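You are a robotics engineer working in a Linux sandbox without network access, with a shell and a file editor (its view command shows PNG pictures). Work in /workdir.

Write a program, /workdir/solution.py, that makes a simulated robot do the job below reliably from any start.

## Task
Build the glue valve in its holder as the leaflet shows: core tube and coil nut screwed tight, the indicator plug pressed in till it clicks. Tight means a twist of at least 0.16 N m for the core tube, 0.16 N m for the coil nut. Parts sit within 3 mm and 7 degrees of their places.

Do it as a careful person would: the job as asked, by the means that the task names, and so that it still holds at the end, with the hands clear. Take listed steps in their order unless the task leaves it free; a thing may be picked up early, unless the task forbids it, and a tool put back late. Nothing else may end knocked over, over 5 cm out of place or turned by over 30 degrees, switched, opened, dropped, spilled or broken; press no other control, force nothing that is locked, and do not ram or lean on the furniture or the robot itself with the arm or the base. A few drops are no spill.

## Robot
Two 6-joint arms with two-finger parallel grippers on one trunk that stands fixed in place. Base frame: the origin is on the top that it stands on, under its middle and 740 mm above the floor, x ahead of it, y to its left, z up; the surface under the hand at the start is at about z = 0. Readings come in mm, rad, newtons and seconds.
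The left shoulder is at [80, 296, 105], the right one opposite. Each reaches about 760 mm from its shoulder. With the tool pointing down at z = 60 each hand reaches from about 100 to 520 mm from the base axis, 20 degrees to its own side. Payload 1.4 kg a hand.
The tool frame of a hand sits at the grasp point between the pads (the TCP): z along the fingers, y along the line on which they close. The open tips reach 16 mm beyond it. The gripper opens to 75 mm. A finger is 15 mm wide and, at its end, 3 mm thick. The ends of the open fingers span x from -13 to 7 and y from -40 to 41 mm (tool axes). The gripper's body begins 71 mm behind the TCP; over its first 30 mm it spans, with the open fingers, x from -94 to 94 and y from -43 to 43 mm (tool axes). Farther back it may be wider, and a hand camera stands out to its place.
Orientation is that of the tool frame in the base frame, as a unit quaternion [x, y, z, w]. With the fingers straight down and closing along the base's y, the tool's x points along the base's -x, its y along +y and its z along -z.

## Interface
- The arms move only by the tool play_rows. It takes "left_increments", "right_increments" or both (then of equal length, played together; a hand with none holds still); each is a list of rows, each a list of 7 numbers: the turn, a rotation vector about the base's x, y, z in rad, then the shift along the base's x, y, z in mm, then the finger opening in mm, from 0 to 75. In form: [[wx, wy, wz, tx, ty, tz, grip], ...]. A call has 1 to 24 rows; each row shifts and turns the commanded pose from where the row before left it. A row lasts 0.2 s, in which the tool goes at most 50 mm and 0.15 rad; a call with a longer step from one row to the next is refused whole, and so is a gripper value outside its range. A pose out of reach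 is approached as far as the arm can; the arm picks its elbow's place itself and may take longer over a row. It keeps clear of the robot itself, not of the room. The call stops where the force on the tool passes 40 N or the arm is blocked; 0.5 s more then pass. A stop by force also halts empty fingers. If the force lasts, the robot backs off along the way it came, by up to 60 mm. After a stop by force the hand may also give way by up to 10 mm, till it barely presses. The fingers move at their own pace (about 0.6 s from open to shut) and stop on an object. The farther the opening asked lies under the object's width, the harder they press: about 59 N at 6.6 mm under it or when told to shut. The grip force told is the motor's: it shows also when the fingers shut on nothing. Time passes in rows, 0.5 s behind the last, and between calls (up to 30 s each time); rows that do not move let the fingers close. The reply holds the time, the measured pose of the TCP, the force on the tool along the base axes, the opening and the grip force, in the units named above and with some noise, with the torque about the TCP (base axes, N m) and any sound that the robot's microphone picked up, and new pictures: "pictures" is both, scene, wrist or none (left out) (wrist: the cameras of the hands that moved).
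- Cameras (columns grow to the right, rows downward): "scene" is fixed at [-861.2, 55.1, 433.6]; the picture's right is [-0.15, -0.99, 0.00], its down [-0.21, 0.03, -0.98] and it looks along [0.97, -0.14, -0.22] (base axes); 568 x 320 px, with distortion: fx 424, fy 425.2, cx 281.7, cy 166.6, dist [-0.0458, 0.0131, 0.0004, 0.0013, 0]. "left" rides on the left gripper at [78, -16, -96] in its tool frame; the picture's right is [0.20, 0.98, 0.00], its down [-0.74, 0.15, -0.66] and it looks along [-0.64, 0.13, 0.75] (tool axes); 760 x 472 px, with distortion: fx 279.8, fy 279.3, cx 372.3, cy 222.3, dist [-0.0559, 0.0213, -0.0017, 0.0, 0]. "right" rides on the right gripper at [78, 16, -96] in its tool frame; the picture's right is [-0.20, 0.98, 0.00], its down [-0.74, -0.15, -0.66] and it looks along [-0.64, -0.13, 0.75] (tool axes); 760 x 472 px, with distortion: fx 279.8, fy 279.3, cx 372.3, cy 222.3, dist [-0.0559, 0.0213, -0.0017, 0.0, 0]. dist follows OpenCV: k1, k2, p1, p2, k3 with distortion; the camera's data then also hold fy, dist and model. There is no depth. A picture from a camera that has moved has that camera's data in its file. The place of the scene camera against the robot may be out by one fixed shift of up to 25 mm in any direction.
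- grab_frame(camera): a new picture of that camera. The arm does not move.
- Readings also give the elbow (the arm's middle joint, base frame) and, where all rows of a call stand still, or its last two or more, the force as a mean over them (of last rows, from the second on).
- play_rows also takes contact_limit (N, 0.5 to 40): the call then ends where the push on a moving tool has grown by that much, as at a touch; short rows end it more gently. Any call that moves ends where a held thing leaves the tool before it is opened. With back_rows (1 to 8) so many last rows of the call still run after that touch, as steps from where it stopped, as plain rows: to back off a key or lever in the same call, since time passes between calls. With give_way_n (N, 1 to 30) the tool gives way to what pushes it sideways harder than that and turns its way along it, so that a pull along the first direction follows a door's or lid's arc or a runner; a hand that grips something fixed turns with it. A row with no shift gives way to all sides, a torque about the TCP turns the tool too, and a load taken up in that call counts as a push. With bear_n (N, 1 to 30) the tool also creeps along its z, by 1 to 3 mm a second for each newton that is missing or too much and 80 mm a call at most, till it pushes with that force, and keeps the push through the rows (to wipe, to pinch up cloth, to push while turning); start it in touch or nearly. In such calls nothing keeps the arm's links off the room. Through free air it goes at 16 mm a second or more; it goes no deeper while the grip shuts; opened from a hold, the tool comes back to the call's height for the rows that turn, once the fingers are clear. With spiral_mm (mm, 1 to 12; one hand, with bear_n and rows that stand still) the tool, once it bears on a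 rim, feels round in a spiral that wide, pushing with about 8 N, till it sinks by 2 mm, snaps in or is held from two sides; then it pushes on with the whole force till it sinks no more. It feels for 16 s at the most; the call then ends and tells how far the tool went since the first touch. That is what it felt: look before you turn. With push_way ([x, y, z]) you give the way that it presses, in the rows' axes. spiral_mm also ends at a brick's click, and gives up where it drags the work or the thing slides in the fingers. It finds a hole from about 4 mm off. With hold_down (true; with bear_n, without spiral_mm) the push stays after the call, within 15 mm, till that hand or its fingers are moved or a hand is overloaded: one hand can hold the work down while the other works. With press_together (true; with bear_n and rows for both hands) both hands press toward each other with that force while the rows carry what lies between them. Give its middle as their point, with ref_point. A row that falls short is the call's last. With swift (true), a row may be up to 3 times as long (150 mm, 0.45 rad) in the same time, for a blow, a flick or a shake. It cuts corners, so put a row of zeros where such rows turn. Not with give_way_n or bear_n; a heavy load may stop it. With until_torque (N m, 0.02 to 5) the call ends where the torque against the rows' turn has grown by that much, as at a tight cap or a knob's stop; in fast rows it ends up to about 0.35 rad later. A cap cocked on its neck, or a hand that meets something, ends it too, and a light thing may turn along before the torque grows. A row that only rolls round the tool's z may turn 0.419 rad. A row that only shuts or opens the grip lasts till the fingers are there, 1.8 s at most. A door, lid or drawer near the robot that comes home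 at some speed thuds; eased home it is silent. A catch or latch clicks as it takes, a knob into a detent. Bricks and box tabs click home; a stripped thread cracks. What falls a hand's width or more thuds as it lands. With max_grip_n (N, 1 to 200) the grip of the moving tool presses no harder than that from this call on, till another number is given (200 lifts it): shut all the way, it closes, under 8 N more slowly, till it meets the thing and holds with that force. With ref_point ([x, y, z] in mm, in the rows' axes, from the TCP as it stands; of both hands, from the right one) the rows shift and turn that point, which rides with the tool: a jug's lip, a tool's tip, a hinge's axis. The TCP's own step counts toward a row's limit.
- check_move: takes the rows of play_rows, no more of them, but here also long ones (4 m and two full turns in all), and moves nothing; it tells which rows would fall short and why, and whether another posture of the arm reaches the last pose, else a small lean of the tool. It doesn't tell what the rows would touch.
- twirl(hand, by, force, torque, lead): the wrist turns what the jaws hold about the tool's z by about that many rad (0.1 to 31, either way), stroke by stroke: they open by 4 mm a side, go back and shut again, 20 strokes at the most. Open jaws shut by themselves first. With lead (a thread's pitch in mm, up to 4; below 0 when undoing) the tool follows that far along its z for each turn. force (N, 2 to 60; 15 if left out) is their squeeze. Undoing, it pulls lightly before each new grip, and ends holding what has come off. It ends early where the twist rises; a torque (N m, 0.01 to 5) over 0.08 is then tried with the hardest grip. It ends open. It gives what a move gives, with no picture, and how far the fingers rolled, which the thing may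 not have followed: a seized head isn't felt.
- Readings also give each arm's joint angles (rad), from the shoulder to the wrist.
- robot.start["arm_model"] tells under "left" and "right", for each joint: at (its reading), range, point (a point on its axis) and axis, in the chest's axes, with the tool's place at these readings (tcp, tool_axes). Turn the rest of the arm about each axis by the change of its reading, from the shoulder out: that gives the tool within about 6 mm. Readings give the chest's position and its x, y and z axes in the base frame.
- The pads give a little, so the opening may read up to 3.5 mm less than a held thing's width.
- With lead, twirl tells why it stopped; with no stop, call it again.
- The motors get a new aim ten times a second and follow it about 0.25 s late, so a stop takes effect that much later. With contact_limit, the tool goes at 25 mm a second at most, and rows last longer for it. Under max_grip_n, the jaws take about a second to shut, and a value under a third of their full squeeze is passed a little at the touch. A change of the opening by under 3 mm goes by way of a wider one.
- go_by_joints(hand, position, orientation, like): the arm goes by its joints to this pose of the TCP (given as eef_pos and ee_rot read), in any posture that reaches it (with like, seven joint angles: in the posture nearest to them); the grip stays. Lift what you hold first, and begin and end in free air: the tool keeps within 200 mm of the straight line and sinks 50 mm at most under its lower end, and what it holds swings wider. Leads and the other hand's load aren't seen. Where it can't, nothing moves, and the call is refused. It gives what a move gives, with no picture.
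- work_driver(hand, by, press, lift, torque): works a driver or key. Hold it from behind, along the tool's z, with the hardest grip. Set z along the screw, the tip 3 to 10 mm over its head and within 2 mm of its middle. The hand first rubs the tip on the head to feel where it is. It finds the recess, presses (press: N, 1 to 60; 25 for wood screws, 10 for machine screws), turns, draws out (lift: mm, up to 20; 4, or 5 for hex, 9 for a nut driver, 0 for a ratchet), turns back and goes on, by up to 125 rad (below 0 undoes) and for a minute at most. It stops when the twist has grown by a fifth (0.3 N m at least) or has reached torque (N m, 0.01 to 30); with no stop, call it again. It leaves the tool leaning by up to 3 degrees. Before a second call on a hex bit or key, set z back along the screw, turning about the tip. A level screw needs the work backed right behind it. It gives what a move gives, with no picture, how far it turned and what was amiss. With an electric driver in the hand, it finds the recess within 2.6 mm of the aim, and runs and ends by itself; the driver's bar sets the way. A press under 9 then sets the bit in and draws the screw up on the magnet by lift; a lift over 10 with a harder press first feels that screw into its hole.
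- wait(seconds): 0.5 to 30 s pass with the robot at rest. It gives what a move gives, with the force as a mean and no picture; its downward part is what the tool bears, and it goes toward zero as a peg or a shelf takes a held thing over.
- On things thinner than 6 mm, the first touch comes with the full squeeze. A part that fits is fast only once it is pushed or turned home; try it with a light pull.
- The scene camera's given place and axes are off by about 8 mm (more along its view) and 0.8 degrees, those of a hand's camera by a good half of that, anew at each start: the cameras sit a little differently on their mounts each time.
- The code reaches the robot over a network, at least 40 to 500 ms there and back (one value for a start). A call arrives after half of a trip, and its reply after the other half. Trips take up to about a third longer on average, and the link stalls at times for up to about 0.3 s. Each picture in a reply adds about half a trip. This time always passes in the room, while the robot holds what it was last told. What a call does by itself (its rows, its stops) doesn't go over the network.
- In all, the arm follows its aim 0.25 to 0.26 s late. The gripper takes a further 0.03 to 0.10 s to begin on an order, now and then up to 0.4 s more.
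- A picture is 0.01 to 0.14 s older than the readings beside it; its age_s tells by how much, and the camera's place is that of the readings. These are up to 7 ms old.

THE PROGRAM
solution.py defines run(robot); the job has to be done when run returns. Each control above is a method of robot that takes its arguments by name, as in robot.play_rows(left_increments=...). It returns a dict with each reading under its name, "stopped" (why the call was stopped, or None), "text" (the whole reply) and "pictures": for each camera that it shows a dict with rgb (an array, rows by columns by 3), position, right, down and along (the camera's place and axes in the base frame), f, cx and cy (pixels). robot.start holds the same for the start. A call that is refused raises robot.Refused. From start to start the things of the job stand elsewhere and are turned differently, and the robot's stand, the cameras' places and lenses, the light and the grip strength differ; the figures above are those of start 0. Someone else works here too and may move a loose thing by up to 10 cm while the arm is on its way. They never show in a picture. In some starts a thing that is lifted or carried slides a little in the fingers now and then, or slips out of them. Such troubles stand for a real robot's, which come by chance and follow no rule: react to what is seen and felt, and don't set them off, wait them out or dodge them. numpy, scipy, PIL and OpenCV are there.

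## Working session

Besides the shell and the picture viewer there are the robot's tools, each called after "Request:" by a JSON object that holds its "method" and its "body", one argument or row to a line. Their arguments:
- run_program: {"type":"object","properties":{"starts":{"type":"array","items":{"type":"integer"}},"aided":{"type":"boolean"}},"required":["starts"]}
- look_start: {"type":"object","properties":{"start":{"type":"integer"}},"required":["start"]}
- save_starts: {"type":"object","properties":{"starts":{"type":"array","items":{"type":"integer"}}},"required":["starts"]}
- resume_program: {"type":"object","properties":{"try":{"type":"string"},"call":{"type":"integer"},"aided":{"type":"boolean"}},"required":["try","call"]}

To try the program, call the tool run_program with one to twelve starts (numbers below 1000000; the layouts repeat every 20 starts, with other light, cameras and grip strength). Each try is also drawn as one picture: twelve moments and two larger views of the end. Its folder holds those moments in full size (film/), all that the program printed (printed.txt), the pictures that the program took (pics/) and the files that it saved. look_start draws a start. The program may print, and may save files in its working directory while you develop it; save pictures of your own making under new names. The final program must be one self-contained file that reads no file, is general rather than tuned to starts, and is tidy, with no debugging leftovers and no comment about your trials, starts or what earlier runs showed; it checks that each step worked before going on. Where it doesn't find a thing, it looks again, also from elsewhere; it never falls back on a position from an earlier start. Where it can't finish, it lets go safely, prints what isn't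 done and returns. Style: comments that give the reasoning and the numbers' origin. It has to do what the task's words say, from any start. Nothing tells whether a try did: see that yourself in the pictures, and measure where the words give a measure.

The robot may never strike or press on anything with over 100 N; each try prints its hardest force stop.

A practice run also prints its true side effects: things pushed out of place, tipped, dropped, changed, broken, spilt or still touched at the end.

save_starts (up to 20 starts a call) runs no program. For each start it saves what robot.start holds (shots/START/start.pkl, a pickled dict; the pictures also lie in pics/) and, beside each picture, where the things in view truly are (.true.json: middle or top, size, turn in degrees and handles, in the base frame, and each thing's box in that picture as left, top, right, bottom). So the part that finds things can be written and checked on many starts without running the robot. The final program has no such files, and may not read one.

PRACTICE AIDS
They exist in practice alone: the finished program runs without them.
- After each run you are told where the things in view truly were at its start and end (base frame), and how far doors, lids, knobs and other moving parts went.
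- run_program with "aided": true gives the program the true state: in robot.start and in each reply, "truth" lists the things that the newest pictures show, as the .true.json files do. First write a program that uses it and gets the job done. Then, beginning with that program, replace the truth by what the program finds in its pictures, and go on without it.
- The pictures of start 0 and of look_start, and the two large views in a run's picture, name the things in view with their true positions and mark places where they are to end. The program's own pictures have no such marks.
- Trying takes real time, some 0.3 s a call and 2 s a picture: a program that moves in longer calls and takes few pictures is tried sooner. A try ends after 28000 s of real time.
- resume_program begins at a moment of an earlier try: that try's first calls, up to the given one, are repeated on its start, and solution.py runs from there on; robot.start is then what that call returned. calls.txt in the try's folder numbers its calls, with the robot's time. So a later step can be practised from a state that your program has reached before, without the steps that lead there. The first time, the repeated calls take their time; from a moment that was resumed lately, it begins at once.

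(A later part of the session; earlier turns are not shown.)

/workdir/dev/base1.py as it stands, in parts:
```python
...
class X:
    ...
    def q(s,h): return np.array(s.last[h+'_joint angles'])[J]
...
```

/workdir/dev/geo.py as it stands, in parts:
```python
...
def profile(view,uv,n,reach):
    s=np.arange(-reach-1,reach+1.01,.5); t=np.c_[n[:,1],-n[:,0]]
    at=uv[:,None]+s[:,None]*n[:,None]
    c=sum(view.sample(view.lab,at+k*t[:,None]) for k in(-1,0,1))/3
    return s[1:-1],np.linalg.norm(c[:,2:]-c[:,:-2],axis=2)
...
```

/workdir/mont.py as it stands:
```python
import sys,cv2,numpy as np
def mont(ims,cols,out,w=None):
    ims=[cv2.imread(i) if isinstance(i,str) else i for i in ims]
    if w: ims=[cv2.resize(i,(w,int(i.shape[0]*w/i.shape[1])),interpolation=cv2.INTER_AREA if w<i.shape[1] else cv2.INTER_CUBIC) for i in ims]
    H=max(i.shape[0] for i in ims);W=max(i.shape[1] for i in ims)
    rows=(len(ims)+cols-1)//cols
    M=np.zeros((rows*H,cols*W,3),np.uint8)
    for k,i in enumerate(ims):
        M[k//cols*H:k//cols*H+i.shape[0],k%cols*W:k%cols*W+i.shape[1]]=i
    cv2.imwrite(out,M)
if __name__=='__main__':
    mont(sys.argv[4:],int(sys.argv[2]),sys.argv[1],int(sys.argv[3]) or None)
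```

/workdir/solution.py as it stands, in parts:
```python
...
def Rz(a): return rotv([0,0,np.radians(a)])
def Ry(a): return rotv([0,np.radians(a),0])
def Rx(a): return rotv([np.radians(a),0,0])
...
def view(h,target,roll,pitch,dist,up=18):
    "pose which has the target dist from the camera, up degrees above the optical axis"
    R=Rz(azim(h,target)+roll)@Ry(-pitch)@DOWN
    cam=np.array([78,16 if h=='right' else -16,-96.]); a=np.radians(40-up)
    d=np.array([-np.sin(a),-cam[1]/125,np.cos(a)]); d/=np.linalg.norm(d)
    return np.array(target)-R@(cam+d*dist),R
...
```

View /workdir/v/a.png

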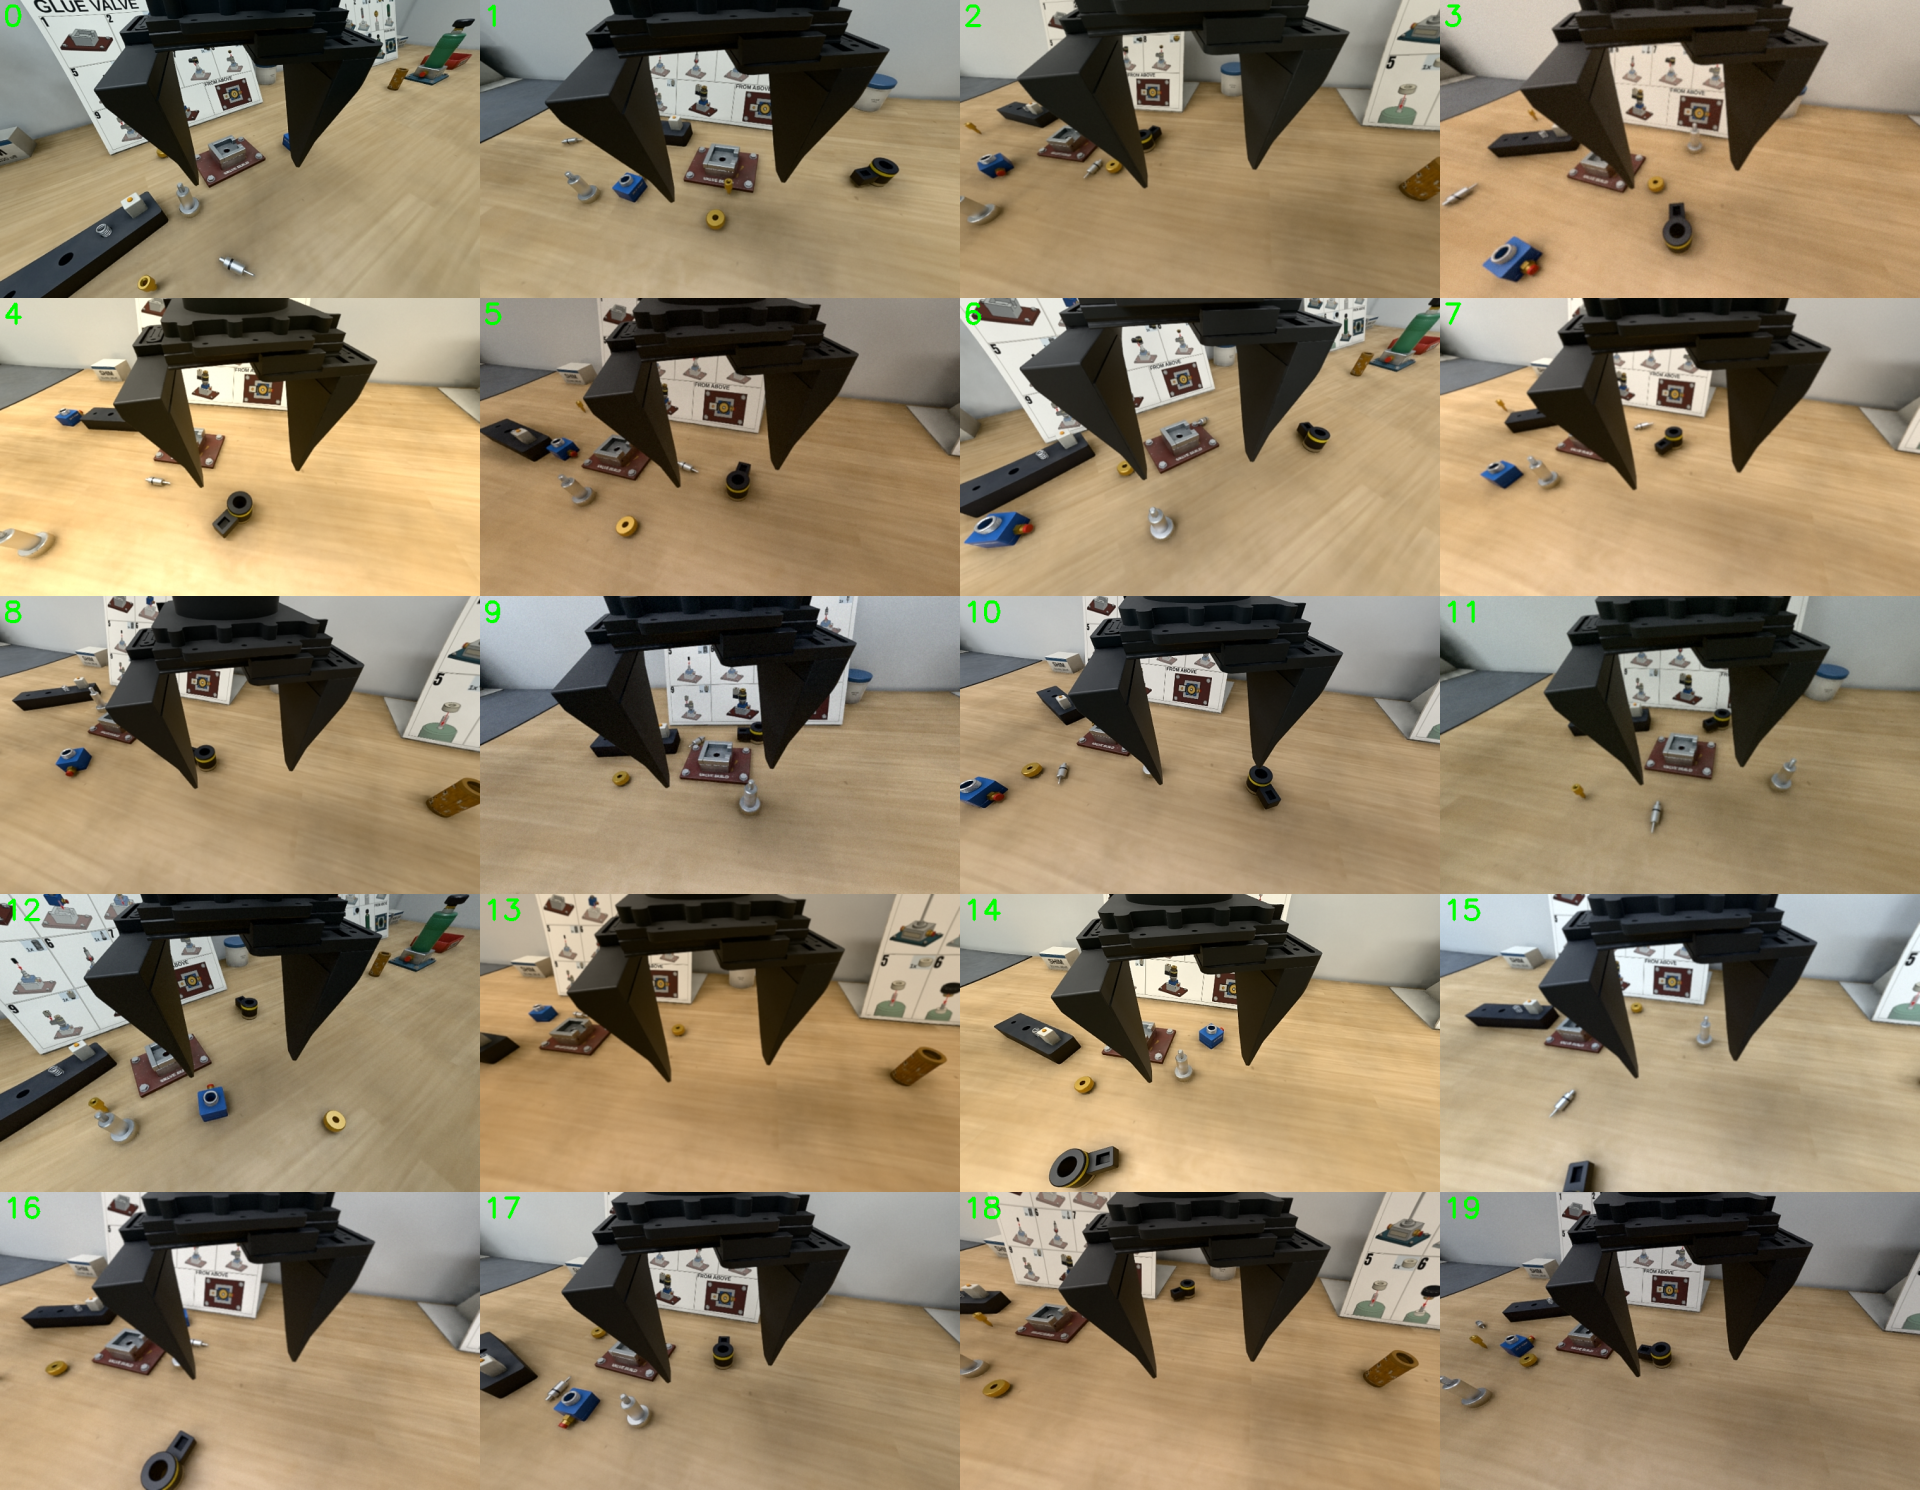

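```bash
mkdir -p /workdir/src && cd /workdir && cat > src/a_head.py <<'EOF'
"""Build the glue valve in its holder with two soft arms and their hand cameras.

Units are mm, rad and N; a pose is a 4 x 4 matrix; a small change of a pose is a
shift of its origin followed by a rotation vector (six numbers).
"""
import itertools

import cv2
import numpy as np
from scipy.spatial import ConvexHull

HANDS = ('right', 'left')
DEG = np.pi / 180
X, Y, Z = np.eye(3)


class Trouble(Exception):
    """A step did not work out; the text says what was seen or felt."""


# ---------------------------------------------------------------- poses

def skew(v):
    return np.cross(np.eye(3), np.asarray(v, float)[..., None, :])


def rot(v):
    """Rotation matrix of a rotation vector, or of a stack of them."""
    K = skew(v)
    a = np.linalg.norm(v, axis=-1)[..., None, None]
    return np.eye(3) + np.sinc(a / np.pi) * K + np.sinc(a / 2 / np.pi) ** 2 / 2 * K @ K


def rotvec(T):
    return cv2.Rodrigues(np.ascontiguousarray(T[:3, :3]))[0].ravel()


def pose(p=(0, 0, 0), R=np.eye(3)):
    T = np.zeros(np.broadcast_shapes(np.shape(p)[:-1], R.shape[:-2]) + (4, 4))
    T[..., :3, :3], T[..., :3, 3], T[..., 3, 3] = R, p, 1
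    return T


def turn(axis, degrees):
    return pose(R=rot(np.multiply.outer(np.radians(degrees), axis)))


def inv(T):
    return np.linalg.inv(T)


def apply(T, points):
    return np.asarray(points, float) @ T[:3, :3].T + T[:3, 3]


def norm(v):
    return np.linalg.norm(v, axis=-1)


def unit(v):
    return v / np.maximum(norm(v), 1e-12)[..., None]


def nudge(T, change):
    return pose(T[:3, 3] + change[:3], rot(change[3:]) @ T[:3, :3])


def change_to(T, start):
    """The change that nudges `start` to T."""
    return np.r_[T[:3, 3] - start[:3, 3], rotvec(T[:3, :3] @ start[:3, :3].T)]


def carry(lever):
    """Maps the change of a pose to that of a point fixed to it, `lever` away."""
    M = np.eye(6)
    M[:3, 3:] = -skew(lever)
    return M


def twice(T):
    """Turns both halves of a change by the rotation of T."""
    return np.kron(np.eye(2), T[:3, :3])


def spread(mm, degrees):
    """Covariance of a pose from standard deviations (one number or three each)."""
    return np.diag(np.r_[np.ones(3) * mm, np.ones(3) * degrees * DEG] ** 2)


def heading(v):
    return np.degrees(np.arctan2(v[1], v[0]))


def angle_between(u, v):
    return np.degrees(np.arccos(np.clip(unit(u) @ unit(v), -1, 1)))
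EOF
cat > src/b_solids.py <<'EOF'


# ---------------------------------------------------------------- solids
# A model is a list of solids. Each solid tells the edges that an eye sees of it,
# where rays hit it, and how far points are from it.

class Lathe:
    """A turned solid: (radius, height) points, up the outside and then inward."""

    def __init__(self, paint, profile, T=np.eye(4), mute=()):
        self.paint, self.profile, self.T, self.back = paint, np.array(profile, float), T, inv(T)
        self.rings = [p for i, p in enumerate(self.profile) if p[0] > .5 and i not in mute]
        (r0, z0), (r1, z1) = self.profile[:-1].T, self.profile[1:].T
        self.bands = np.array([r0, z0, r1, z1])
        self.walls = self.bands[:, z1 > z0] if (z1 > z0).any() else self.bands
        r, z = r0.max(), self.profile[:, 1]
        self.corners = apply(T, list(itertools.product((-r, r), (-r, r), (z.min(), z.max()))))

    def edges(self, eye, gap):
        eye = apply(self.back, eye)
        points, ways = [np.zeros((0, 3))], [np.zeros((0, 3))]
        for r, z in self.rings:
            a = np.linspace(0, 2 * np.pi, max(8, int(2 * np.pi * r / gap)), endpoint=False)
            points.append(np.c_[r * np.cos(a), r * np.sin(a), z + 0 * a])
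            ways.append(np.c_[-np.sin(a), np.cos(a), 0 * a])
        for r0, z0, r1, z1 in self.walls.T:
            if z1 - z0 < .9:
                continue
            # A cone's outline lies where its tangent plane passes through the eye.
            c = (r0 + (r1 - r0) * (eye[2] - z0) / (z1 - z0)) / max(norm(eye[:2]), 1e-6)
            for a in np.arctan2(eye[1], eye[0]) + np.arccos(c) * np.array([1, -1]) if abs(c) < 1 else ():
                out = np.array([np.cos(a), np.sin(a), 0])
                add_line(points, ways, r0 * out + z0 * Z, r1 * out + z1 * Z, gap)
        return apply(self.T, np.vstack(points)), np.vstack(ways) @ self.T[:3, :3].T

    def hit(self, eye, rays):
        e, d = apply(self.back, eye), rays @ self.T[:3, :3]
        r0, z0, r1, z1 = self.bands[:, :, None]
        rise = np.where(z1 == z0, 1e-3, z1 - z0)
        slope = (r1 - r0) / rise
        u, w = r0 + slope * (e[2] - z0), slope * d[:, 2]
        a, b, c = d[:, 0] ** 2 + d[:, 1] ** 2 - w * w, d[:, :2] @ e[:2] - u * w, e[:2] @ e[:2] - u * u
        with np.errstate(all='ignore'):
            t = (np.sqrt(b * b - a * c) * [[[1]], [[-1]]] - b) / a
            share = (e[2] + t * d[:, 2] - z0) / rise
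            return np.where((share >= 0) & (share <= 1) & (t > 0), t, np.inf).min((0, 1))

    def distance(self, points):
        p = apply(self.back, points)
        r0, z0, r1, z1 = self.walls[:, :, None]
        aside, along = norm(p[:, :2]) - np.maximum(r0, r1), np.maximum(z0 - p[:, 2], p[:, 2] - z1)
        outside = np.hypot(np.maximum(aside, 0), np.maximum(along, 0))
        return (outside + np.minimum(np.maximum(aside, along), 0)).min(0)


class Hull:
    """A convex solid. `lines` is 'all', 'outline' or None: the edges that show."""

    def __init__(self, paint, corners, lines='all'):
        self.paint, self.corners, self.lines = paint, np.array(corners, float), lines
        hull = ConvexHull(self.corners)
        self.faces = hull.equations
        self.creases = sorted(
            (*sorted(np.delete(corner_ids, k)), f, g)
            for f, (corner_ids, beside) in enumerate(zip(hull.simplices, hull.neighbors))
            for k, g in enumerate(beside) if g > f and self.faces[f, :3] @ self.faces[g, :3] < .9999)

    def edges(self, eye, gap):
        points, ways = [np.zeros((0, 3))], [np.zeros((0, 3))]
        front = self.faces @ np.r_[eye, 1] > 0
        for i, j, f, g in self.creases if self.lines else ():
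            if front[f] != front[g] or front[f] and self.lines == 'all':
                add_line(points, ways, self.corners[i], self.corners[j], gap)
        return np.vstack(points), np.vstack(ways)

    def hit(self, eye, rays):
        rate = rays @ self.faces[:, :3].T
        t = -(self.faces @ np.r_[eye, 1]) / np.where(rate == 0, 1e-12, rate)
        enter, leave = np.where(rate < 0, t, -np.inf).max(1), np.where(rate >= 0, t, np.inf).min(1)
        return np.where((enter < leave) & (enter > 0), enter, np.inf)

    def distance(self, points):
        return (points @ self.faces[:, :3].T + self.faces[:, 3]).max(1)


def add_line(points, ways, a, b, gap):
    n = int(norm(b - a) / gap + .5)
    points.append(a + np.outer((np.arange(n) + .5) / max(n, 1), b - a))
    ways.append(np.tile(unit(b - a), (n, 1)))


def box(paint, x, y, z, lines='all'):
    return Hull(paint, list(itertools.product(x, y, z)), lines)


def corners_of(model):
    return np.vstack([solid.corners for solid in model])


def first_hit(placed, eye, rays):
    """How far each ray gets among (model, pose) pairs."""
    reach = np.full(len(rays), np.inf)
    for model, T in placed:
        e, d = apply(inv(T), eye), rays @ T[:3, :3]
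        corners = corners_of(model)
        middle = (corners.min(0) + corners.max(0)) / 2
        near = norm(np.cross(d, middle - e)) < norm(corners - middle).max()
        for solid in model if near.any() else ():
            reach[near] = np.minimum(reach[near], solid.hit(e, d[near]))
    return reach
EOF
cat > src/d_view.py <<'EOF'


# ---------------------------------------------------------------- pictures

class View:
    """A picture without lens distortion, and the pose T of its camera."""

    def __init__(self, picture, T):
        self.T = T
        self.K = np.array([[picture['f'], 0, picture['cx']],
                           [0, picture.get('fy', picture['f']), picture['cy']], [0, 0, 1]])
        self.size = np.array(picture['rgb'].shape[1::-1])
        maps = cv2.initUndistortRectifyMap(self.K, np.array(picture.get('dist', np.zeros(5)), float), None,
                                           self.K, tuple(map(int, self.size)), cv2.CV_32FC1)
        self.rgb = cv2.remap(picture['rgb'], *maps, cv2.INTER_CUBIC, borderMode=cv2.BORDER_REPLICATE)
        lab = cv2.cvtColor(self.rgb.astype(np.float32) / 255, cv2.COLOR_RGB2Lab)
        self.lab = cv2.GaussianBlur(lab, (0, 0), .6)
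        # Edge directions as doubled angles, so that both sides of a line agree; a step
        # of 3 Lab units a pixel, a little above the grain, counts half.
        gx, gy = (cv2.Sobel(self.lab, cv2.CV_32F, *d) / 8 for d in ((1, 0), (0, 1)))
        xx, xy, yy = (gx * gx).sum(2), (gx * gy).sum(2), (gy * gy).sum(2)
        self.grain = cv2.GaussianBlur(np.dstack([xx - yy, 2 * xy]) / (xx + yy + 9)[..., None], (0, 0), 1)

    @property
    def eye(self):
        return self.T[:3, 3]

    def pixels(self, points):
        c = (points - self.eye) @ self.T[:3, :3]
        return c[..., :2] / np.maximum(c[..., 2:], 1) * self.K.diagonal()[:2] + self.K[:2, 2]

    def rays(self, uv):
        flat = (np.asarray(uv, float) - self.K[:2, 2]) / self.K.diagonal()[:2]
        return unit(np.concatenate([flat, np.ones_like(flat[..., :1])], -1)) @ self.T[:3, :3].T

    def at_height(self, uv, z):
        d = self.rays(uv)
        return self.eye + d * (z - self.eye[2]) / np.minimum(d[..., 2:], -1e-3)

    def shows(self, points, hiding=()):
        uv = self.pixels(points)
        ok = ((uv > 3) & (uv < self.size - 4)).all(1)
        sight = points[ok] - self.eye
        ok[ok] = first_hit(hiding, self.eye, unit(sight)) > norm(sight) - .4
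        return ok

    def outline(self, model, T, hiding=(), spacing=3.):
        """Visible edge points of a model, their pixels, and the normals of the edges there."""
        gap = spacing * norm(self.eye - T[:3, 3]) / self.K[0, 0]
        points, ways = map(np.vstack, zip(*(solid.edges(apply(inv(T), self.eye), gap) for solid in model)))
        points, ways = apply(T, points), ways @ T[:3, :3].T
        ok = self.shows(points, [(model, T), *hiding])
        uv = self.pixels(points[ok])
        along = unit(self.pixels(points[ok] + .1 * ways[ok]) - uv)
        return points[ok], uv, along[:, ::-1] * [-1, 1]

    def nearest_edges(self, uv, normals, reach):
        """Offset (pixels) and weight (0 to 1) of the best edge along each normal."""
        steps = np.arange(-reach - 1, reach + 1.01, .5)
        at = uv[:, None] + steps[:, None] * normals[:, None]
        along = normals[:, None, ::-1] * [1, -1]
        colour = sum(sample(self.lab, at + k * along) for k in (-1, 0, 1)) / 3
        slope = norm(colour[:, 2:] - colour[:, :-2])
        before, here, after = slope[:, :-2], slope[:, 1:-1], slope[:, 2:]
        peak = (here >= before) & (here > after)
        offset = steps[2:-2] + .25 * (before - after) / np.minimum(before - 2 * here + after, -1e-6)
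        merit = np.where(peak, here / (here + 4) * np.exp(-.5 * (offset / (.6 * reach)) ** 2), 0)
        best = np.arange(len(uv)), merit.argmax(1)
        return offset[best] * peak[best], peak[best] * here[best] ** 2 / (here[best] ** 2 + 9)

    def sensitivity(self, points, normals, origin):
        """Pixels along the normals for each change of a pose at `origin`."""
        c = (points - self.eye) @ self.T[:3, :3]
        m = normals * self.K.diagonal()[:2]
        g = np.c_[m, -(m * c[:, :2]).sum(1) / c[:, 2]] / c[:, 2:] @ self.T[:3, :3].T
        return np.c_[g, np.cross(points - origin, g)]

    def slide(self, model, T, reach, hiding=()):
        """Shift a model across the picture, by up to `reach` pixels, till it lies on edges."""
        points, uv, n = self.outline(model, T, hiding, 4.)
        if len(uv) < 8:
            return T, 0
        steps = np.arange(-int(reach), int(reach) + 1)
        shifts = np.stack(np.meshgrid(steps, steps), -1).reshape(-1, 2)
        grain = sample(self.grain, uv + shifts[:, None])
        score = (grain[..., 0] * (n[:, 0] ** 2 - n[:, 1] ** 2) + grain[..., 1] * 2 * n.prod(1)).mean(1)
        middle = points.mean(0)
        ray = self.rays(self.pixels(middle) + shifts[score.argmax()])
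        return pose(self.eye + ray * norm(middle - self.eye) - middle) @ T, score.max()


def sample(image, uv):
    uv = uv.astype(np.float32)
    return cv2.remap(image, uv[..., 0], uv[..., 1], cv2.INTER_LINEAR, borderMode=cv2.BORDER_REPLICATE)


class Fit:
    """A model laid on the edges of a picture, near a pose that is known to `cov`.

    quality is the share of its edges that were found. info and pull are the picture's own
    part of the normal equations for the change from the expected pose.
    """

    def __init__(self, view, model, expected, cov, hiding=(), start=None, reaches=(5, 3.5, 2.5, 1.5, 1.5)):
        self.T = expected if start is None else start
        self.quality, self.count, self.surprise = 0, 0, 0
        prior = inv(cov + spread(.01, .01))
        for reach in reaches:
            points, uv, normals = view.outline(model, self.T, hiding)
            if len(uv) < 8:
                self.quality = 0
                return
            offset, weight = view.nearest_edges(uv, normals, reach)
            A = view.sensitivity(points, normals, self.T[:3, 3])
            so_far, step = change_to(self.T, expected), np.zeros(6)
            for _ in range(5):
                miss = offset - A @ step
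                weighted = A.T * weight / (1 + (miss / (.35 * reach)) ** 2) ** 2
                self.info = weighted @ A
                step = np.linalg.solve(self.info + prior, weighted @ offset - prior @ so_far)
            self.T = nudge(self.T, step)
        change = change_to(self.T, expected)
        self.pull = (self.info + prior) @ change
        self.surprise = np.sqrt(change @ prior @ change)
        self.quality, self.count = np.mean(weight * np.exp(-.5 * (miss / .6) ** 2)), len(uv)
EOF
cat > src/e_links.py <<'EOF'


# ---------------------------------------------------------------- kinematics

JOINTS = [0, 1, 3, 4, 5, 6]                 # of the seven readings, the third is no joint


class Links:
    """An arm as drawn: a swivel, three parallel hinges, a wrist swing and a roll.

    Its tool stands at Rz(q0) Ry(q1 + q2 + q3) Rx(q4 - 90 deg) Rz(q5), and the last two axes
    meet, so both ways of the kinematics have a closed form. All methods take stacks.
    """

    def __init__(self, model, chest):
        at = np.array(model['at'])[JOINTS]
        self.range = np.array(model['range'])[JOINTS]
        point, axis = np.array(model['point'])[JOINTS] + chest, np.array(model['axis'])[JOINTS]
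        wrist = point[4] + axis[4] * (axis[4] @ (point[5] - point[4]))
        chain = np.array([*point[:4], wrist, np.array(model['tcp']) + chest])
        self.base = chain[0]
        frames = self.frames(at)[[0, 1, 2, 3, 5]]
        self.links = np.einsum('kji,kj->ki', frames, np.diff(chain, axis=0)) * [1, 0, 1]

    @staticmethod
    def frames(q):
        turns = rot((q - [0, 0, 0, 0, np.pi / 2, 0])[..., None] * [Z, Y, Y, Y, X, Z])
        return np.stack(list(itertools.accumulate(np.moveaxis(turns, -3, 0), np.matmul)), -3)

    def chain(self, q):
        """Tool pose; points on the six axes; the six axes."""
        R = self.frames(q)
        steps = (R[..., [0, 1, 2, 3, 5], :, :] @ self.links[..., None])[..., 0]
        points = self.base + np.cumsum(np.insert(steps, 0, 0, axis=-2), -2)
        axes = (R @ np.array([Z, Y, Y, Y, X, Z])[..., None])[..., 0]
        return pose(points[..., 5, :], R[..., 5, :, :]), points[..., [0, 1, 2, 3, 4, 4], :], axes

    def tool(self, q):
        return self.chain(q)[0]

    def jacobian(self, q):
        T, points, axes = self.chain(q)
        return np.vstack([np.cross(axes, T[:3, 3] - points).T, axes.T])

    def angles(self, T):
        """Joint angles (elbow up) for tool poses; NaN where the arm is too short."""
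        wrist = T[..., :3, 3] - T[..., :3, :3] @ self.links[4] - self.base
        swivel = np.arctan2(wrist[..., 1], wrist[..., 0])
        M = rot(-swivel[..., None] * Z) @ T[..., :3, :3]
        pitch = np.arctan2(M[..., 0, 2], M[..., 2, 2]) % (2 * np.pi)
        # In the arm's plane, as complex numbers z + i x, a hinge multiplies by exp(i q).
        post, upper, fore, palm = self.links[:4, 2] + 1j * self.links[:4, 0]
        span = wrist[..., 2] + 1j * norm(wrist[..., :2]) - post - palm * np.exp(1j * pitch)
        with np.errstate(invalid='ignore'):
            bend = np.arccos((abs(span) ** 2 - abs(upper) ** 2 - abs(fore) ** 2) / (2 * abs(upper * fore)))
        elbow = bend - np.angle(fore / upper)
        shoulder = np.angle(span * np.conj(upper + fore * np.exp(1j * elbow)))
        return np.stack([swivel, shoulder, elbow, pitch - shoulder - elbow,
                         np.arccos(np.clip(M[..., 1, 2], -1, 1)), np.arctan2(M[..., 1, 0], M[..., 1, 1])], -1)

    def slack(self, q):
        """Degrees to the nearest joint limit; negative where q is no solution."""
        room = np.minimum(q - self.range[:, 0], self.range[:, 1] - q).min(-1)
        return np.nan_to_num(room / DEG, nan=-90)

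    def weight(self, q):
        """Torque of the arm's weight on each joint (N m), from rough masses of the links."""
        T, points, axes = self.chain(q)
        hand = T[..., :3, 3] + T[..., :3, :3] @ [-30, 0, -85]
        middles = np.stack([*np.moveaxis(points[..., 1:5, :] + points[..., 2:, :], -2, 0) / 2, hand], -2)
        beyond = np.triu(np.ones((6, 6)))[:, 1:] * [1.3, 1., .45, .4, .75]
        lever = beyond @ middles - beyond.sum(1)[:, None] * points
        return (np.cross(lever, -9.81e-3 * Z) * axes).sum(-1)
EOF
cat > mk.py <<'EOF'
import glob,sys
def source(skip=()):
    return ''.join(open(f).read() for f in sorted(glob.glob('/workdir/src/[a-z]_*.py')) if f.split('/')[-1][0] not in skip)
if __name__=='__main__':
    s=source()
    for f in sys.argv[1:]: s+='\n\n'+open(f).read()
    compile(s,'solution.py','exec'); open('/workdir/solution.py','w').write(s); print(s.count('\n'),'lines')
EOF
cat > lib.py <<'EOF'
import mk,pickle,glob,time,sys,json
from mont import mont
_s=mk.source(); open('/workdir/v/_all.py','w').write(_s)
exec(compile(_s,'/workdir/v/_all.py','exec'))
np.set_printoptions(suppress=True,precision=2,linewidth=170)
def load(n,s="*"): return pickle.load(open(glob.glob(f'/workdir/runs/{n:03d}_start{s}/log.pkl')[0],'rb'))
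def survey(s): return load(8 if s<10 else 9,s)
def draw(view,things,hiding=(),pad=14,size=420,text=None,gamma=.75):
    U=[view.outline(m,T,[t for j,t in enumerate(things) if j!=i]+list(hiding),2.5)[1] for i,(m,T) in enumerate(things)]
    u=np.vstack(U)
    if not len(u): u=np.array([[0,0],view.size])
    c=(u.min(0)+u.max(0))/2; r=int((u.max(0)-u.min(0)).max()/2+pad); k=size/(2*r); lo=c.astype(int)-r
    M=np.array([[k,0,(.5-lo[0])*k-.5],[0,k,(.5-lo[1])*k-.5]])
    im=cv2.warpAffine(np.ascontiguousarray(view.rgb[:,:,::-1]),M,(size,size),flags=cv2.INTER_CUBIC); im=(255*(im/255.)**gamma).astype(np.uint8)
    for uu,c in zip(U,[(0,255,0),(255,0,255),(0,255,255),(255,255,0),(0,0,255)]*4):
        for p in (uu-lo+.5)*k-.5: cv2.circle(im,(int(round(p[0]*4)),int(round(p[1]*4))),3,c,-1,cv2.LINE_AA,2)
    im=cv2.rotate(im,cv2.ROTATE_180)
    if text: cv2.putText(im,str(text),(3,15),0,.5,(0,0,0),3); cv2.putText(im,str(text),(3,15),0,.5,(255,255,255),1)
    return im
EOF
python3 -c "
from lib import *
from scipy.spatial.transform import Rotation
for s in (0,3,12):
  L=survey(s); st=L[0]['rep']
  for h in HANDS:
    a=Links(st['arm_model'][h],np.array(st['chest position'])); E=[];C=[]
    for e in L:
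        r=e['rep']; q=np.array(r[h+'_joint angles'])[JOINTS]; T=pose(r[h+'_eef_pos'],Rotation.from_quat(r[h+'_ee_rot']).as_matrix()); E.append(change_to(a.tool(q),T)/[1,1,1,DEG,DEG,DEG])
        assert np.allclose(a.angles(a.tool(q)),q),(q,a.angles(a.tool(q)))
        if h in r.get('pictures',{}):
            p=r['pictures'][h]; Tc=pose(p['position'],np.array([p['right'],p['down'],p['along']]).T); C.append(inv(a.tool(q))@Tc)
    print(s,h,np.mean(E,0),np.std(E,0),a.links.ravel(),a.weight(q),np.mean(C,0)[:3,3],np.std(C,0)[:3,3],p['f'],p['cx'])
print(repr(list(p['position'])),list(p['right']),list(p['dist']))
print(a.weight(np.array([q,q])).shape,a.angles(a.tool(np.array([q,q]))))
print({(survey(s)[0]['rep']['pictures']['left']['f'],survey(s)[0]['rep']['pictures']['right']['cx']) for s in range(20)})
"
```

```text
0 right [ 0.06 -0.33  0.22  0.01 -0.03  0.04] [0.16 0.16 0.2  0.05 0.07 0.08] [ 20.    -0.    40.9    0.02   0.   264.05 -60.05   0.   244.99   0.03  -0.    74.02  44.01   0.   166.34] [ 0.    3.71  5.13 -0.01 -0.    0.  ] [ 77.99  16.47 -95.94] [0.22 0.23 0.09] 279.8 372.3
0 left [-19.2   61.31  -3.56   0.56   0.    17.42] [  3.45 130.19   2.07   0.56   0.06  41.85] [ 18.49  -0.    40.9   -1.18  -0.   263.96 -55.55  -0.   227.11   0.01   0.    74.03  43.97  -0.   166.22] [ 0.    3.25  4.76  0.   -0.    0.  ] [ 128.17  -68.53 -114.47] [80.33 61.05 25.81] 279.8 372.3
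3 right [-0.08 -0.01  0.1   0.   -0.   -0.  ] [0.22 0.2  0.23 0.06 0.06 0.05] [ 20.     0.    40.9   -0.02  -0.   264.02 -59.98   0.   244.98  -0.04  -0.    73.93  44.06  -0.   166.32] [ 0.    3.71  5.13 -0.01 -0.    0.  ] [ 78.6   16.3  -95.97] [0.18 0.2  0.17] 279.8 372.3
3 left [-0.19 59.07 -0.08  0.92  0.04 17.52] [  0.15 133.73   0.18   0.82   0.08  41.7 ] [ 20.    -0.    40.9   -0.05  -0.   264.04 -59.97  -0.   244.99   0.01   0.    73.94  43.93  -0.   166.3 ] [ 0.    3.7   5.14  0.   -0.    0.  ] [ 146.14  -51.91 -112.56] [77.93 58.15 26.52] 279.8 372.3
12 right [ 0.07 -0.16  0.01  0.02  0.06  0.01] [0.2  0.24 0.21 0.05 0.07 0.07] [ 20.    -0.    40.9    0.01   0.   264.05 -60.04   0.   244.98  -0.02  -0.    74.04  44.07  -0.   166.3 ] [ 0.    3.66  5.13 -0.01 -0.    0.  ] [ 78.12  16.09 -95.96] [0.19 0.17 0.12] 279.8 372.3
12 left [ 0.01 59.09  0.07  0.69  0.02 17.13] [  0.19 133.78   0.16   0.67   0.06  41.81] [ 19.99  -0.    40.9    0.05   0.   264.03 -59.98  -0.   244.93   0.04  -0.    74.    43.95  -0.   166.16] [ 0.    3.74  5.13  0.   -0.    0.  ] [ 147.85  -55.86 -113.72] [77.82 56.14 26.24] 279.8 372.3
[np.float64(202.7), np.float64(304.9), np.float64(293.9)] [np.float64(-0.3641), np.float64(0.929), np.float64(-0.0666)] [np.float64(-0.0559), np.float64(0.0213), np.float64(-0.0017), np.float64(0.0), np.float64(0.0)]
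(2, 6) [[-0.01 -0.17  1.82  1.42  1.58  0.  ]
 [-0.01 -0.17  1.82  1.42  1.58  0.  ]]
{(279.8, 372.3)}
```

```bash
cd /workdir && python3 -c "
from lib import *
st=survey(0)[0]['rep']; print(st['arm_model']['left']); print(st['left_joint angles'])
"
```

```text
{'at': [0.19251, 0.06353, 0.0, 1.75057, 1.32942, 1.55928, 0.18902], 'range': [[-2.58309, 3.01942], [-1.53589, 2.05949], [0.0, 0.0], [0.03491, 3.05433], [-1.53589, 1.53589], [0.03491, 3.10669], [-2.05949, 2.05949]], 'point': [[60.0, 300.0, -40.9], [79.6, 296.1, 0.0], [79.6, 296.1, 0.0], [96.1, 292.9, 263.5], [343.7, 244.7, 262.7], [382.3, 237.2, 188.6], [343.4, 244.4, 153.4]], 'axis': [[0.0, 0.0, -1.0], [0.1913, 0.9815, 0.0], [0.0, 0.0, 0.0], [0.1913, 0.9815, 0.0], [0.1913, 0.9815, 0.0], [0.9815, -0.1913, -0.0018], [0.004, 0.0109, 0.9999]], 'slides': [False, False, False, False, False, False, False], 'tcp': [298.9, 243.1, 22.6], 'tool_axes': [[-1.0, 0.0035, 0.0039], [0.0035, 0.9999, -0.0109], [-0.004, -0.0109, -0.9999]]}
[0.192, 0.063, 0.0, 1.751, 1.33, 1.559, 0.188]
```

```bash
cd /workdir && python3 - <<'EOF'
s=open('src/e_links.py').read()
s=s.replace("""Rx(q4 - 90 deg) Rz(q5), and the last two axes
    meet, so both ways of the kinematics have a closed form. All methods take stacks.""","""Rx(q4) Rz(q5), and the last two axes meet, so
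    both ways of the kinematics have a closed form. The methods take stacks of postures.""")
s=s.replace("""        at = np.array(model['at'])[JOINTS]
        self.range = np.array(model['range'])[JOINTS]
        point, axis = np.array(model['point'])[JOINTS] + chest, np.array(model['axis'])[JOINTS]
""","""        point, axis = np.array(model['point'])[JOINTS] + chest, np.array(model['axis'])[JOINTS]
        self.sense = np.where([1, 0, 0, 0, 1, 1], np.sign(axis[0, 2]), 1)   # one arm counts mirrored
        self.range = np.sort(self.posture(np.transpose(model['range'])), axis=0).T
""")
s=s.replace("self.frames(at)[[","self.frames(self.posture(model['at']))[[")
s=s.replace("""    @staticmethod
    def frames(q):
        turns = rot((q - [0, 0, 0, 0, np.pi / 2, 0])[..., None] * [Z, Y, Y, Y, X, Z])""","""    def posture(self, readings):
        return (np.array(readings)[..., JOINTS] - [0, 0, 0, 0, np.pi / 2, 0]) * self.sense

    @staticmethod
    def frames(q):
        turns = rot(q[..., None] * [Z, Y, Y, Y, X, Z])""")
s=s.replace("np.arccos(np.clip(M[..., 1, 2], -1, 1))","-np.arcsin(M[..., 1, 2].clip(-1, 1))")
open('src/e_links.py','w').write(s)
EOF
python3 -c "
from lib import *
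from scipy.spatial.transform import Rotation
for s in (0,3,12):
  L=survey(s); st=L[0]['rep']
  for h in HANDS:
    a=Links(st['arm_model'][h],np.array(st['chest position'])); E=[];C=[]
    for e in L:
        r=e['rep']; q=a.posture(r[h+'_joint angles']); T=pose(r[h+'_eef_pos'],Rotation.from_quat(r[h+'_ee_rot']).as_matrix()); E.append(change_to(a.tool(q),T)/[1,1,1,DEG,DEG,DEG])
        assert np.allclose(a.angles(a.tool(q)),q),(q,a.angles(a.tool(q)))
        if h in r.get('pictures',{}):
            p=r['pictures'][h]; Tc=pose(p['position'],np.array([p['right'],p['down'],p['along']]).T); C.append(inv(a.tool(q))@Tc)
    print(s,h,np.mean(E,0),np.std(E,0),a.links[:,::2].ravel(),np.mean(C,0)[:3,3],np.std(C,0)[:3,:3].max().round(4))
print(a.range/DEG, np.round(np.mean(C,0),4).tolist())
"
```

```text
0 right [ 0.06 -0.33  0.22  0.01 -0.03  0.04] [0.16 0.16 0.2  0.05 0.07 0.08] [ 20.    40.9    0.02 264.05 -60.05 244.99   0.03  74.02  44.01 166.34] [ 77.99  16.47 -95.94] 0.0008
0 left [-0.01 -0.21  0.23 -0.02 -0.   -0.01] [0.16 0.15 0.23 0.04 0.05 0.06] [ 19.98  40.9    0.04 264.04 -59.99 245.01   0.03  74.03  43.96 166.26] [ 77.69 -16.51 -96.68] 0.0009
3 right [-0.08 -0.01  0.1   0.   -0.   -0.  ] [0.22 0.2  0.23 0.06 0.06 0.05] [ 20.    40.9   -0.02 264.02 -59.98 244.98  -0.04  73.93  44.06 166.32] [ 78.6   16.3  -95.97] 0.0008
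3 left [-0.14  0.08 -0.12 -0.01  0.05 -0.03] [0.14 0.22 0.18 0.07 0.07 0.07] [ 20.    40.9   -0.03 264.04 -59.98 245.03   0.01  73.94  43.95 166.36] [ 77.36 -15.21 -96.07] 0.0008
12 right [ 0.07 -0.16  0.01  0.02  0.06  0.01] [0.2  0.24 0.21 0.05 0.07 0.07] [ 20.    40.9    0.01 264.05 -60.04 244.98  -0.02  74.04  44.07 166.3 ] [ 78.12  16.09 -95.96] 0.0008
12 left [ 0.08 -0.06 -0.02  0.03  0.01  0.02] [0.19 0.15 0.15 0.05 0.06 0.06] [ 20.    40.9    0.02 264.05 -59.98 245.03   0.03  74.01  43.98 166.25] [ 78.45 -17.09 -97.44] 0.0008
[[-173.  148.]
 [ -88.  118.]
 [   2.  175.]
 [ -88.   88.]
 [ -88.   88.]
 [-118.  118.]] [[0.2032, -0.7385, -0.643, 78.4482], [0.9792, 0.1537, 0.1328, -17.092], [0.0007, -0.6565, 0.7543, -97.4407], [0.0, 0.0, 0.0, 1.0]]
```

```bash
cd /workdir && cat > src/f_belief.py <<'EOF'


# ---------------------------------------------------------------- what is known, and how well

class Belief:
    """One Kalman filter over the arms' errors, the cameras' mounts and the poses of all things.

    A frame is a pair: a pose, and its Jacobian by the filter's state.
    """

    def __init__(self, sizes):
        ends = np.cumsum(list(sizes.values()))
        self.rows = {key: slice(end - n, end) for (key, n), end in zip(sizes.items(), ends)}
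        self.value = {}
        self.P = np.zeros((ends[-1], ends[-1]))

    def put(self, key, value, cov, tie=None):
        """Set a block anew; `tie` tells how it depends on the present state."""
        rows = self.rows[key]
        tie = np.zeros((len(cov), len(self.P))) if tie is None else tie
        cross = tie @ self.P
        self.P[rows], self.P[:, rows] = cross, cross.T
        self.P[rows, rows] = cross @ tie.T + cov
        self.value[key] = value

    def loosen(self, key, cov):
        self.P[self.rows[key], self.rows[key]] += cov

    def fade(self, key, keep, cov):
        rows = self.rows[key]
        self.put(key, keep * self.value[key], cov, keep * np.eye(len(self.P))[rows])

    def ground(self):
        return np.eye(4), np.zeros((6, len(self.P)))

    def frame(self, key, parent):
        (T, G), local = parent, self.value[key]
        G = carry(T[:3, :3] @ local[:3, 3]) @ G
        G[:, self.rows[key]] += twice(T)
        return T @ local, G

    def cov(self, G):
        return G @ self.P @ G.T

    def learn(self, G, info, pull):
        """Take in a measurement of G x, given by its normal equations."""
        gain = self.P @ G.T @ inv(np.eye(len(G)) + info @ self.cov(G))
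        step = gain @ pull
        self.P -= gain @ info @ G @ self.P
        self.P = (self.P + self.P.T) / 2
        for key, old in self.value.items():
            change = step[self.rows[key]]
            self.value[key] = nudge(old, change) if old.ndim == 2 else old + change


def against(frame, other):
    """Jacobian of one frame as it appears to another (in the base's axes)."""
    return frame[1] - carry(frame[0][:3, 3] - other[0][:3, 3]) @ other[1]


# The links stand off the motors' readings by fixed offsets, by bending under their weight
# (degrees per N m), by play (degrees, behind the last movement) and by a rest that changes
# with the posture. Means and spreads were measured by looking at the holder from many sides.
ERRORS = np.r_[np.zeros(6), 0, .05, .15, .3, .7, 0, -.1, -.04, -.01, -.04, -.08, -.08] * DEG
ERRORS_SD = np.r_[np.full(6, 1.5), 0, .05, .08, .3, .4, 0, .04, .03, .03, .04, .04, .04] * DEG
REST_SD = np.array([.06, .06, .08, .15, .15, .15]) * DEG


class Arm:
    """An arm as it truly stands."""

    def __init__(self, name, start, belief):
        self.name, self.belief = name, belief
        self.links = Links(start['arm_model'][name], np.array(start['chest position']))
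        self.q = self.links.posture(start[name + '_joint angles'])
        self.play = np.zeros(6)
        self.read(start)
        picture = start['pictures'][name]
        axes = np.array([picture['right'], picture['down'], picture['along']]).T
        given = pose(picture['position'], rot(rotvec(axes)))
        belief.put((name, 'errors'), ERRORS, np.diag(ERRORS_SD ** 2))
        belief.put((name, 'rest'), np.zeros(6), np.diag(REST_SD ** 2))
        belief.put((name, 'foot'), pose(self.links.base), spread(.5, .1))
        belief.put((name, 'flange'), np.eye(4), spread(.7, .3))
        belief.put((name, 'camera'), inv(self.links.tool(self.q)) @ given, spread(5, .5))

    @staticmethod
    def blocks(name):
        return {(name, key): 18 if key == 'errors' else 6 for key in ('errors', 'rest', 'foot', 'flange', 'camera')}

    def read(self, reply):
        """Joint angles are told to 0.03 degrees, the tool's place to 0.1 mm: use both."""
        q = self.links.posture(reply[self.name + '_joint angles'])
        J = self.links.jacobian(q)[:3]
        miss = reply[self.name + '_eef_pos'] - self.links.tool(q)[:3, 3]
        q += J.T @ np.linalg.solve(J @ J.T + (.1 / .03 / DEG) ** 2 * np.eye(3), miss)
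        moved, self.q = q - self.q, q
        self.play = np.clip(self.play + moved / (.1 * DEG), -1, 1)
        self.opening = reply[self.name + '_opening']
        if (self.name, 'rest') in self.belief.value:
            keep = np.exp(-norm(moved) / .6)
            jitter = np.minimum(.015 * DEG + .1 * abs(moved), .04 * DEG)
            self.belief.fade((self.name, 'rest'), keep, np.diag((1 - keep ** 2) * REST_SD ** 2 + jitter ** 2))

    def causes(self, q, play):
        """What each of the 18 error numbers is multiplied by, as three rows of six."""
        return np.stack(np.broadcast_arrays(1., self.links.weight(q), play), -2)

    def error(self, q, play):
        errors, rest = (self.belief.value[self.name, key] for key in ('errors', 'rest'))
        return (self.causes(q, play) * errors.reshape(3, 6)).sum(-2) + rest

    def tool_frame(self, q=None, play=None):
        q, play = (self.q, self.play) if q is None else (q, play)
        true = q + self.error(q, play)
        foot, G = self.belief.frame((self.name, 'foot'), self.belief.ground())
        T = foot @ pose(-self.links.base) @ self.links.tool(true)
        G, J = carry(T[:3, 3] - foot[:3, 3]) @ G, self.links.jacobian(true)
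        G[:, self.belief.rows[self.name, 'errors']] = np.tile(J, 3) * self.causes(q, play).ravel()
        G[:, self.belief.rows[self.name, 'rest']] = J
        return self.belief.frame((self.name, 'flange'), (T, G))

    def camera_frame(self, *stance):
        return self.belief.frame((self.name, 'camera'), self.tool_frame(*stance))

    @property
    def T(self):
        return self.tool_frame()[0]

    def tool(self, q):
        """True tool poses at these readings."""
        foot, flange = (self.belief.value[self.name, key] for key in ('foot', 'flange'))
        return foot @ pose(-self.links.base) @ self.links.tool(q + self.error(q, self.play)) @ flange

    def angles(self, T):
        """The readings at which the tool truly has these poses."""
        foot, flange = (self.belief.value[self.name, key] for key in ('foot', 'flange'))
        q = true = self.links.angles(pose(self.links.base) @ inv(foot) @ T @ inv(flange))
        for _ in range(2):
            q = true - self.error(q, self.play)
        return q
EOF
cat > src/c_models.py <<'EOF'


# ---------------------------------------------------------------- the things' shapes
# Measured in close pictures. A part's origin is the middle of its lower end, z is its axis as
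# it sits in the valve, and x points to the red inlet or the socket.

def holder_model(g=(62, 44, 27, 6.7, 24.5, 35.8, 18.9, 8.9, 52.2, 34.1, 7.1, 1.75, 6)):
    a, b, c, plate, floor, top, pocket, notch, bolt_x, bolt_y, washer, thick, hole = g
    model = [box('maroon', (-a, a), (-b, b), (0, plate)),
             box('steel', (-c, c), (-c, c), (plate, floor)),
             box('steel', (-c, -pocket), (-c, c), (floor, top)),
             Lathe('steel', [(hole, floor + .1), (0, floor + .1)])]
    for s in (1, -1):
        model += [box('steel', (-pocket, c), (s * pocket, s * c), (floor, top)),
                  box('steel', (pocket, c), (s * notch, s * pocket), (floor, top))]
        for x in (bolt_x, -bolt_x):
            T = pose((x, s * bolt_y, plate))
            model += [Lathe('steel', [(washer, 0), (washer, thick), (0, thick)], T, mute=(0,)),
                      Lathe('steel', [(4.7, thick), (4.7, thick + 4), (0, thick + 4)], T, mute=(0, 1))]
    return model


def finger_model(opening):
    model = []
    for s in (1, -1):
        tip = [(7.2, 3.2, 16.2), (7.2, -.2, 16.2), (-2.7, -.5, 13.8), (-2.7, 2.6, 13.8)]
        knee = [(7.4, 6.2, -8), (7.4, 0, -8), (-21.6, -.3, -8), (-21.6, 3, -8)]
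        root = [(7.4, 26, -58), (7.4, 3.5, -58), (-62, 1.4, -58), (-62, 10, -58)]
        model += [Hull('black', (np.array(ends + knee) + Y * opening / 2) * [1, s, 1], 'outline')
                  for ends in (tip, root)]
    return model
EOF
cat > u1.py <<'EOF'
from lib import *
def tips(arm, pictures):
    view=View({**pictures[0],'rgb':np.max([p['rgb'] for p in pictures],0)},arm.belief.value[arm.name,'camera'])
    L=view.lab[...,0]; out=[]
    for s in (1,-1):
        P=np.array([6.5,s*(arm.opening/2+1.6),16]); u,v=view.pixels(P).astype(int)
        patch=cv2.resize(L[v-45:v+60,u-50:u+50],None,fx=6,fy=6,interpolation=cv2.INTER_CUBIC)
        dark,bright=np.percentile(patch[-60:],3),np.median(patch)
        for k in range(2):
            n,lab=cv2.connectedComponents((patch<(dark+bright)/2).astype(np.uint8))
            ys,xs=np.nonzero(lab==np.bincount(lab[-30:].ravel(),minlength=2)[1:].argmax()+1)
            y=ys.min(); x=xs[ys<y+15].mean(); x0=int(x)
            near=patch[max(y-30,0):y+60,max(x0-50,0):x0+50]; dark,bright=np.percentile(near,[3,70])
        out.append((P,np.array([u-50+(x+.5)/6-.5,v-45+(y+.5)/6-.5]),bright-dark))
    return view,out
def learn_tips(arm,pictures):
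    B=arm.belief; view,out=tips(arm,pictures); key=arm.name,'camera'
    P=np.repeat([o[0] for o in out],2,0); n=np.tile(np.eye(2),(2,1)); uv=np.repeat([o[1] for o in out],2,0)
    C0=view.T; d=np.zeros(6); prior=inv(B.P[B.rows[key],B.rows[key]])
    for _ in range(4):
        view.T=nudge(C0,d); A=-view.sensitivity(P,n,view.eye); miss=((uv-view.pixels(P))*n).sum(1)
        info=A.T@A/.3**2; pull=A.T@(miss+A@d)/.3**2; d=np.linalg.solve(info+prior,pull)
    B.learn(np.eye(len(B.P))[B.rows[key]],info,pull)
    return d/[1,1,1,DEG,DEG,DEG],miss,[o[2] for o in out]
if __name__=='__main__':
  D=[]
  for s in range(20):
    L=survey(s); st=L[0]['rep']; B=Belief({**Arm.blocks('left'),**Arm.blocks('right')}); o=[]
    for h in HANDS:
        a=Arm(h,st,B); d,miss,c=learn_tips(a,[e['rep']['pictures'][h] for e in L[1:] if e['tag']=='survey' and e['h']==h]); o+=[d[:3],d[3:],np.abs(miss).max().round(1),int(min(c))]; D.append(d)
    print(s,*o)
  print(np.mean(D,0),np.std(D,0))
EOF
python3 u1.py
```

```text
0 [1.97 2.12 3.16] [-0.38  0.08  0.46] 0.1 57 [-0.59  0.36  2.34] [ 0.01  0.02 -0.01] 0.0 59
1 [-14.02  -0.4    5.2 ] [ 0.08 -0.21 -0.26] 0.0 60 [ 4.11 -1.78 -3.71] [-0.03  0.03  0.07] 0.0 53
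2 [-3.94 -3.77 10.19] [ 0.08  0.05 -0.05] 0.0 53 [10.4  -0.36 -5.39] [ 0.23  0.14 -0.41] 0.1 51
3 [-2.32 -0.38  5.45] [-0.05  0.02  0.03] 0.0 64 [ 7.07 -1.68 -9.01] [ 0.15  0.03 -0.27] 0.0 52
4 [ 3.02  3.93 -4.84] [-0.06 -0.   -0.02] 0.0 69 [4.05 1.19 4.07] [ 0.12  0.13 -0.22] 0.0 57
5 [ 0.87  2.49 -1.51] [-0.13 -0.    0.11] 0.0 61 [-0.08 -1.27 -5.67] [-0.25 -0.07  0.42] 0.1 51
6 [ 1.1  -4.2  10.62] [-0.06  0.15  0.2 ] 0.0 53 [-3.58 -1.02  6.44] [-0.12  0.01  0.32] 0.0 53
7 [-3.55  0.47  3.46] [ 0.23 -0.03 -0.44] 0.1 63 [3.74 2.26 0.85] [ 0.21  0.08 -0.43] 0.1 52
8 [ 2.87 -0.34 -7.38] [-0.12 -0.04  0.3 ] 0.0 55 [ 3.16  0.98 -7.9 ] [-0.16 -0.04  0.12] 0.0 60
9 [-2.12 -3.82  3.86] [-0.15  0.01  0.37] 0.1 61 [ 5.46 -0.29 -4.23] [-0.02  0.05 -0.02] 0.0 61
10 [ 1.21  4.18 -1.38] [ 0.06  0.01 -0.26] 0.0 56 [ 0.29  1.62 -1.18] [ 0.15 -0.01 -0.32] 0.0 50
11 [-1.25  5.32  1.87] [-0.28 -0.    0.17] 0.0 53 [  9.43  -5.45 -10.49] [ 0.06  0.05 -0.02] 0.1 47
12 [ 2.59 -0.24  4.87] [ 0.11  0.11 -0.18] 0.0 60 [ 5.33  2.65 -1.69] [-0.05  0.08 -0.08] 0.0 65
13 [ 3.74 -3.39 -0.76] [ 0.12  0.06 -0.  ] 0.0 54 [-2.78  7.46  5.33] [-0.29  0.01  0.15] 0.0 59
14 [ 4.39 -3.73 -2.87] [-0.04  0.05  0.28] 0.0 67 [ 0.55 -3.75 -1.69] [ 0.18 -0.01 -0.14] 0.0 66
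15 [4.64 2.19 1.03] [-0.12  0.1   0.1 ] 0.0 59 [-5.77  4.11 10.99] [ 0.11  0.02 -0.24] 0.0 52
16 [2.02 0.4  0.87] [-0.11  0.05  0.15] 0.0 55 [-1.66 -0.99  1.44] [ 0.11 -0.01 -0.1 ] 0.0 70
17 [ 0.05 -3.84  0.36] [ 0.16  0.01 -0.07] 0.0 57 [-1.44 -0.09 -0.58] [-0.01 -0.04  0.02] 0.0 56
18 [ 4.78  0.12 -1.37] [0.02 0.08 0.  ] 0.0 52 [1.41 1.05 1.47] [-0.1   0.05  0.12] 0.0 72
19 [ 4.89  3.38 -1.9 ] [-0.15  0.07  0.12] 0.0 54 [-1.74 -0.44  2.73] [-0.19  0.    0.34] 0.0 66
[ 1.21  0.13  0.33 -0.02  0.03  0.01] [4.31 2.83 5.03 0.15 0.06 0.23]
```

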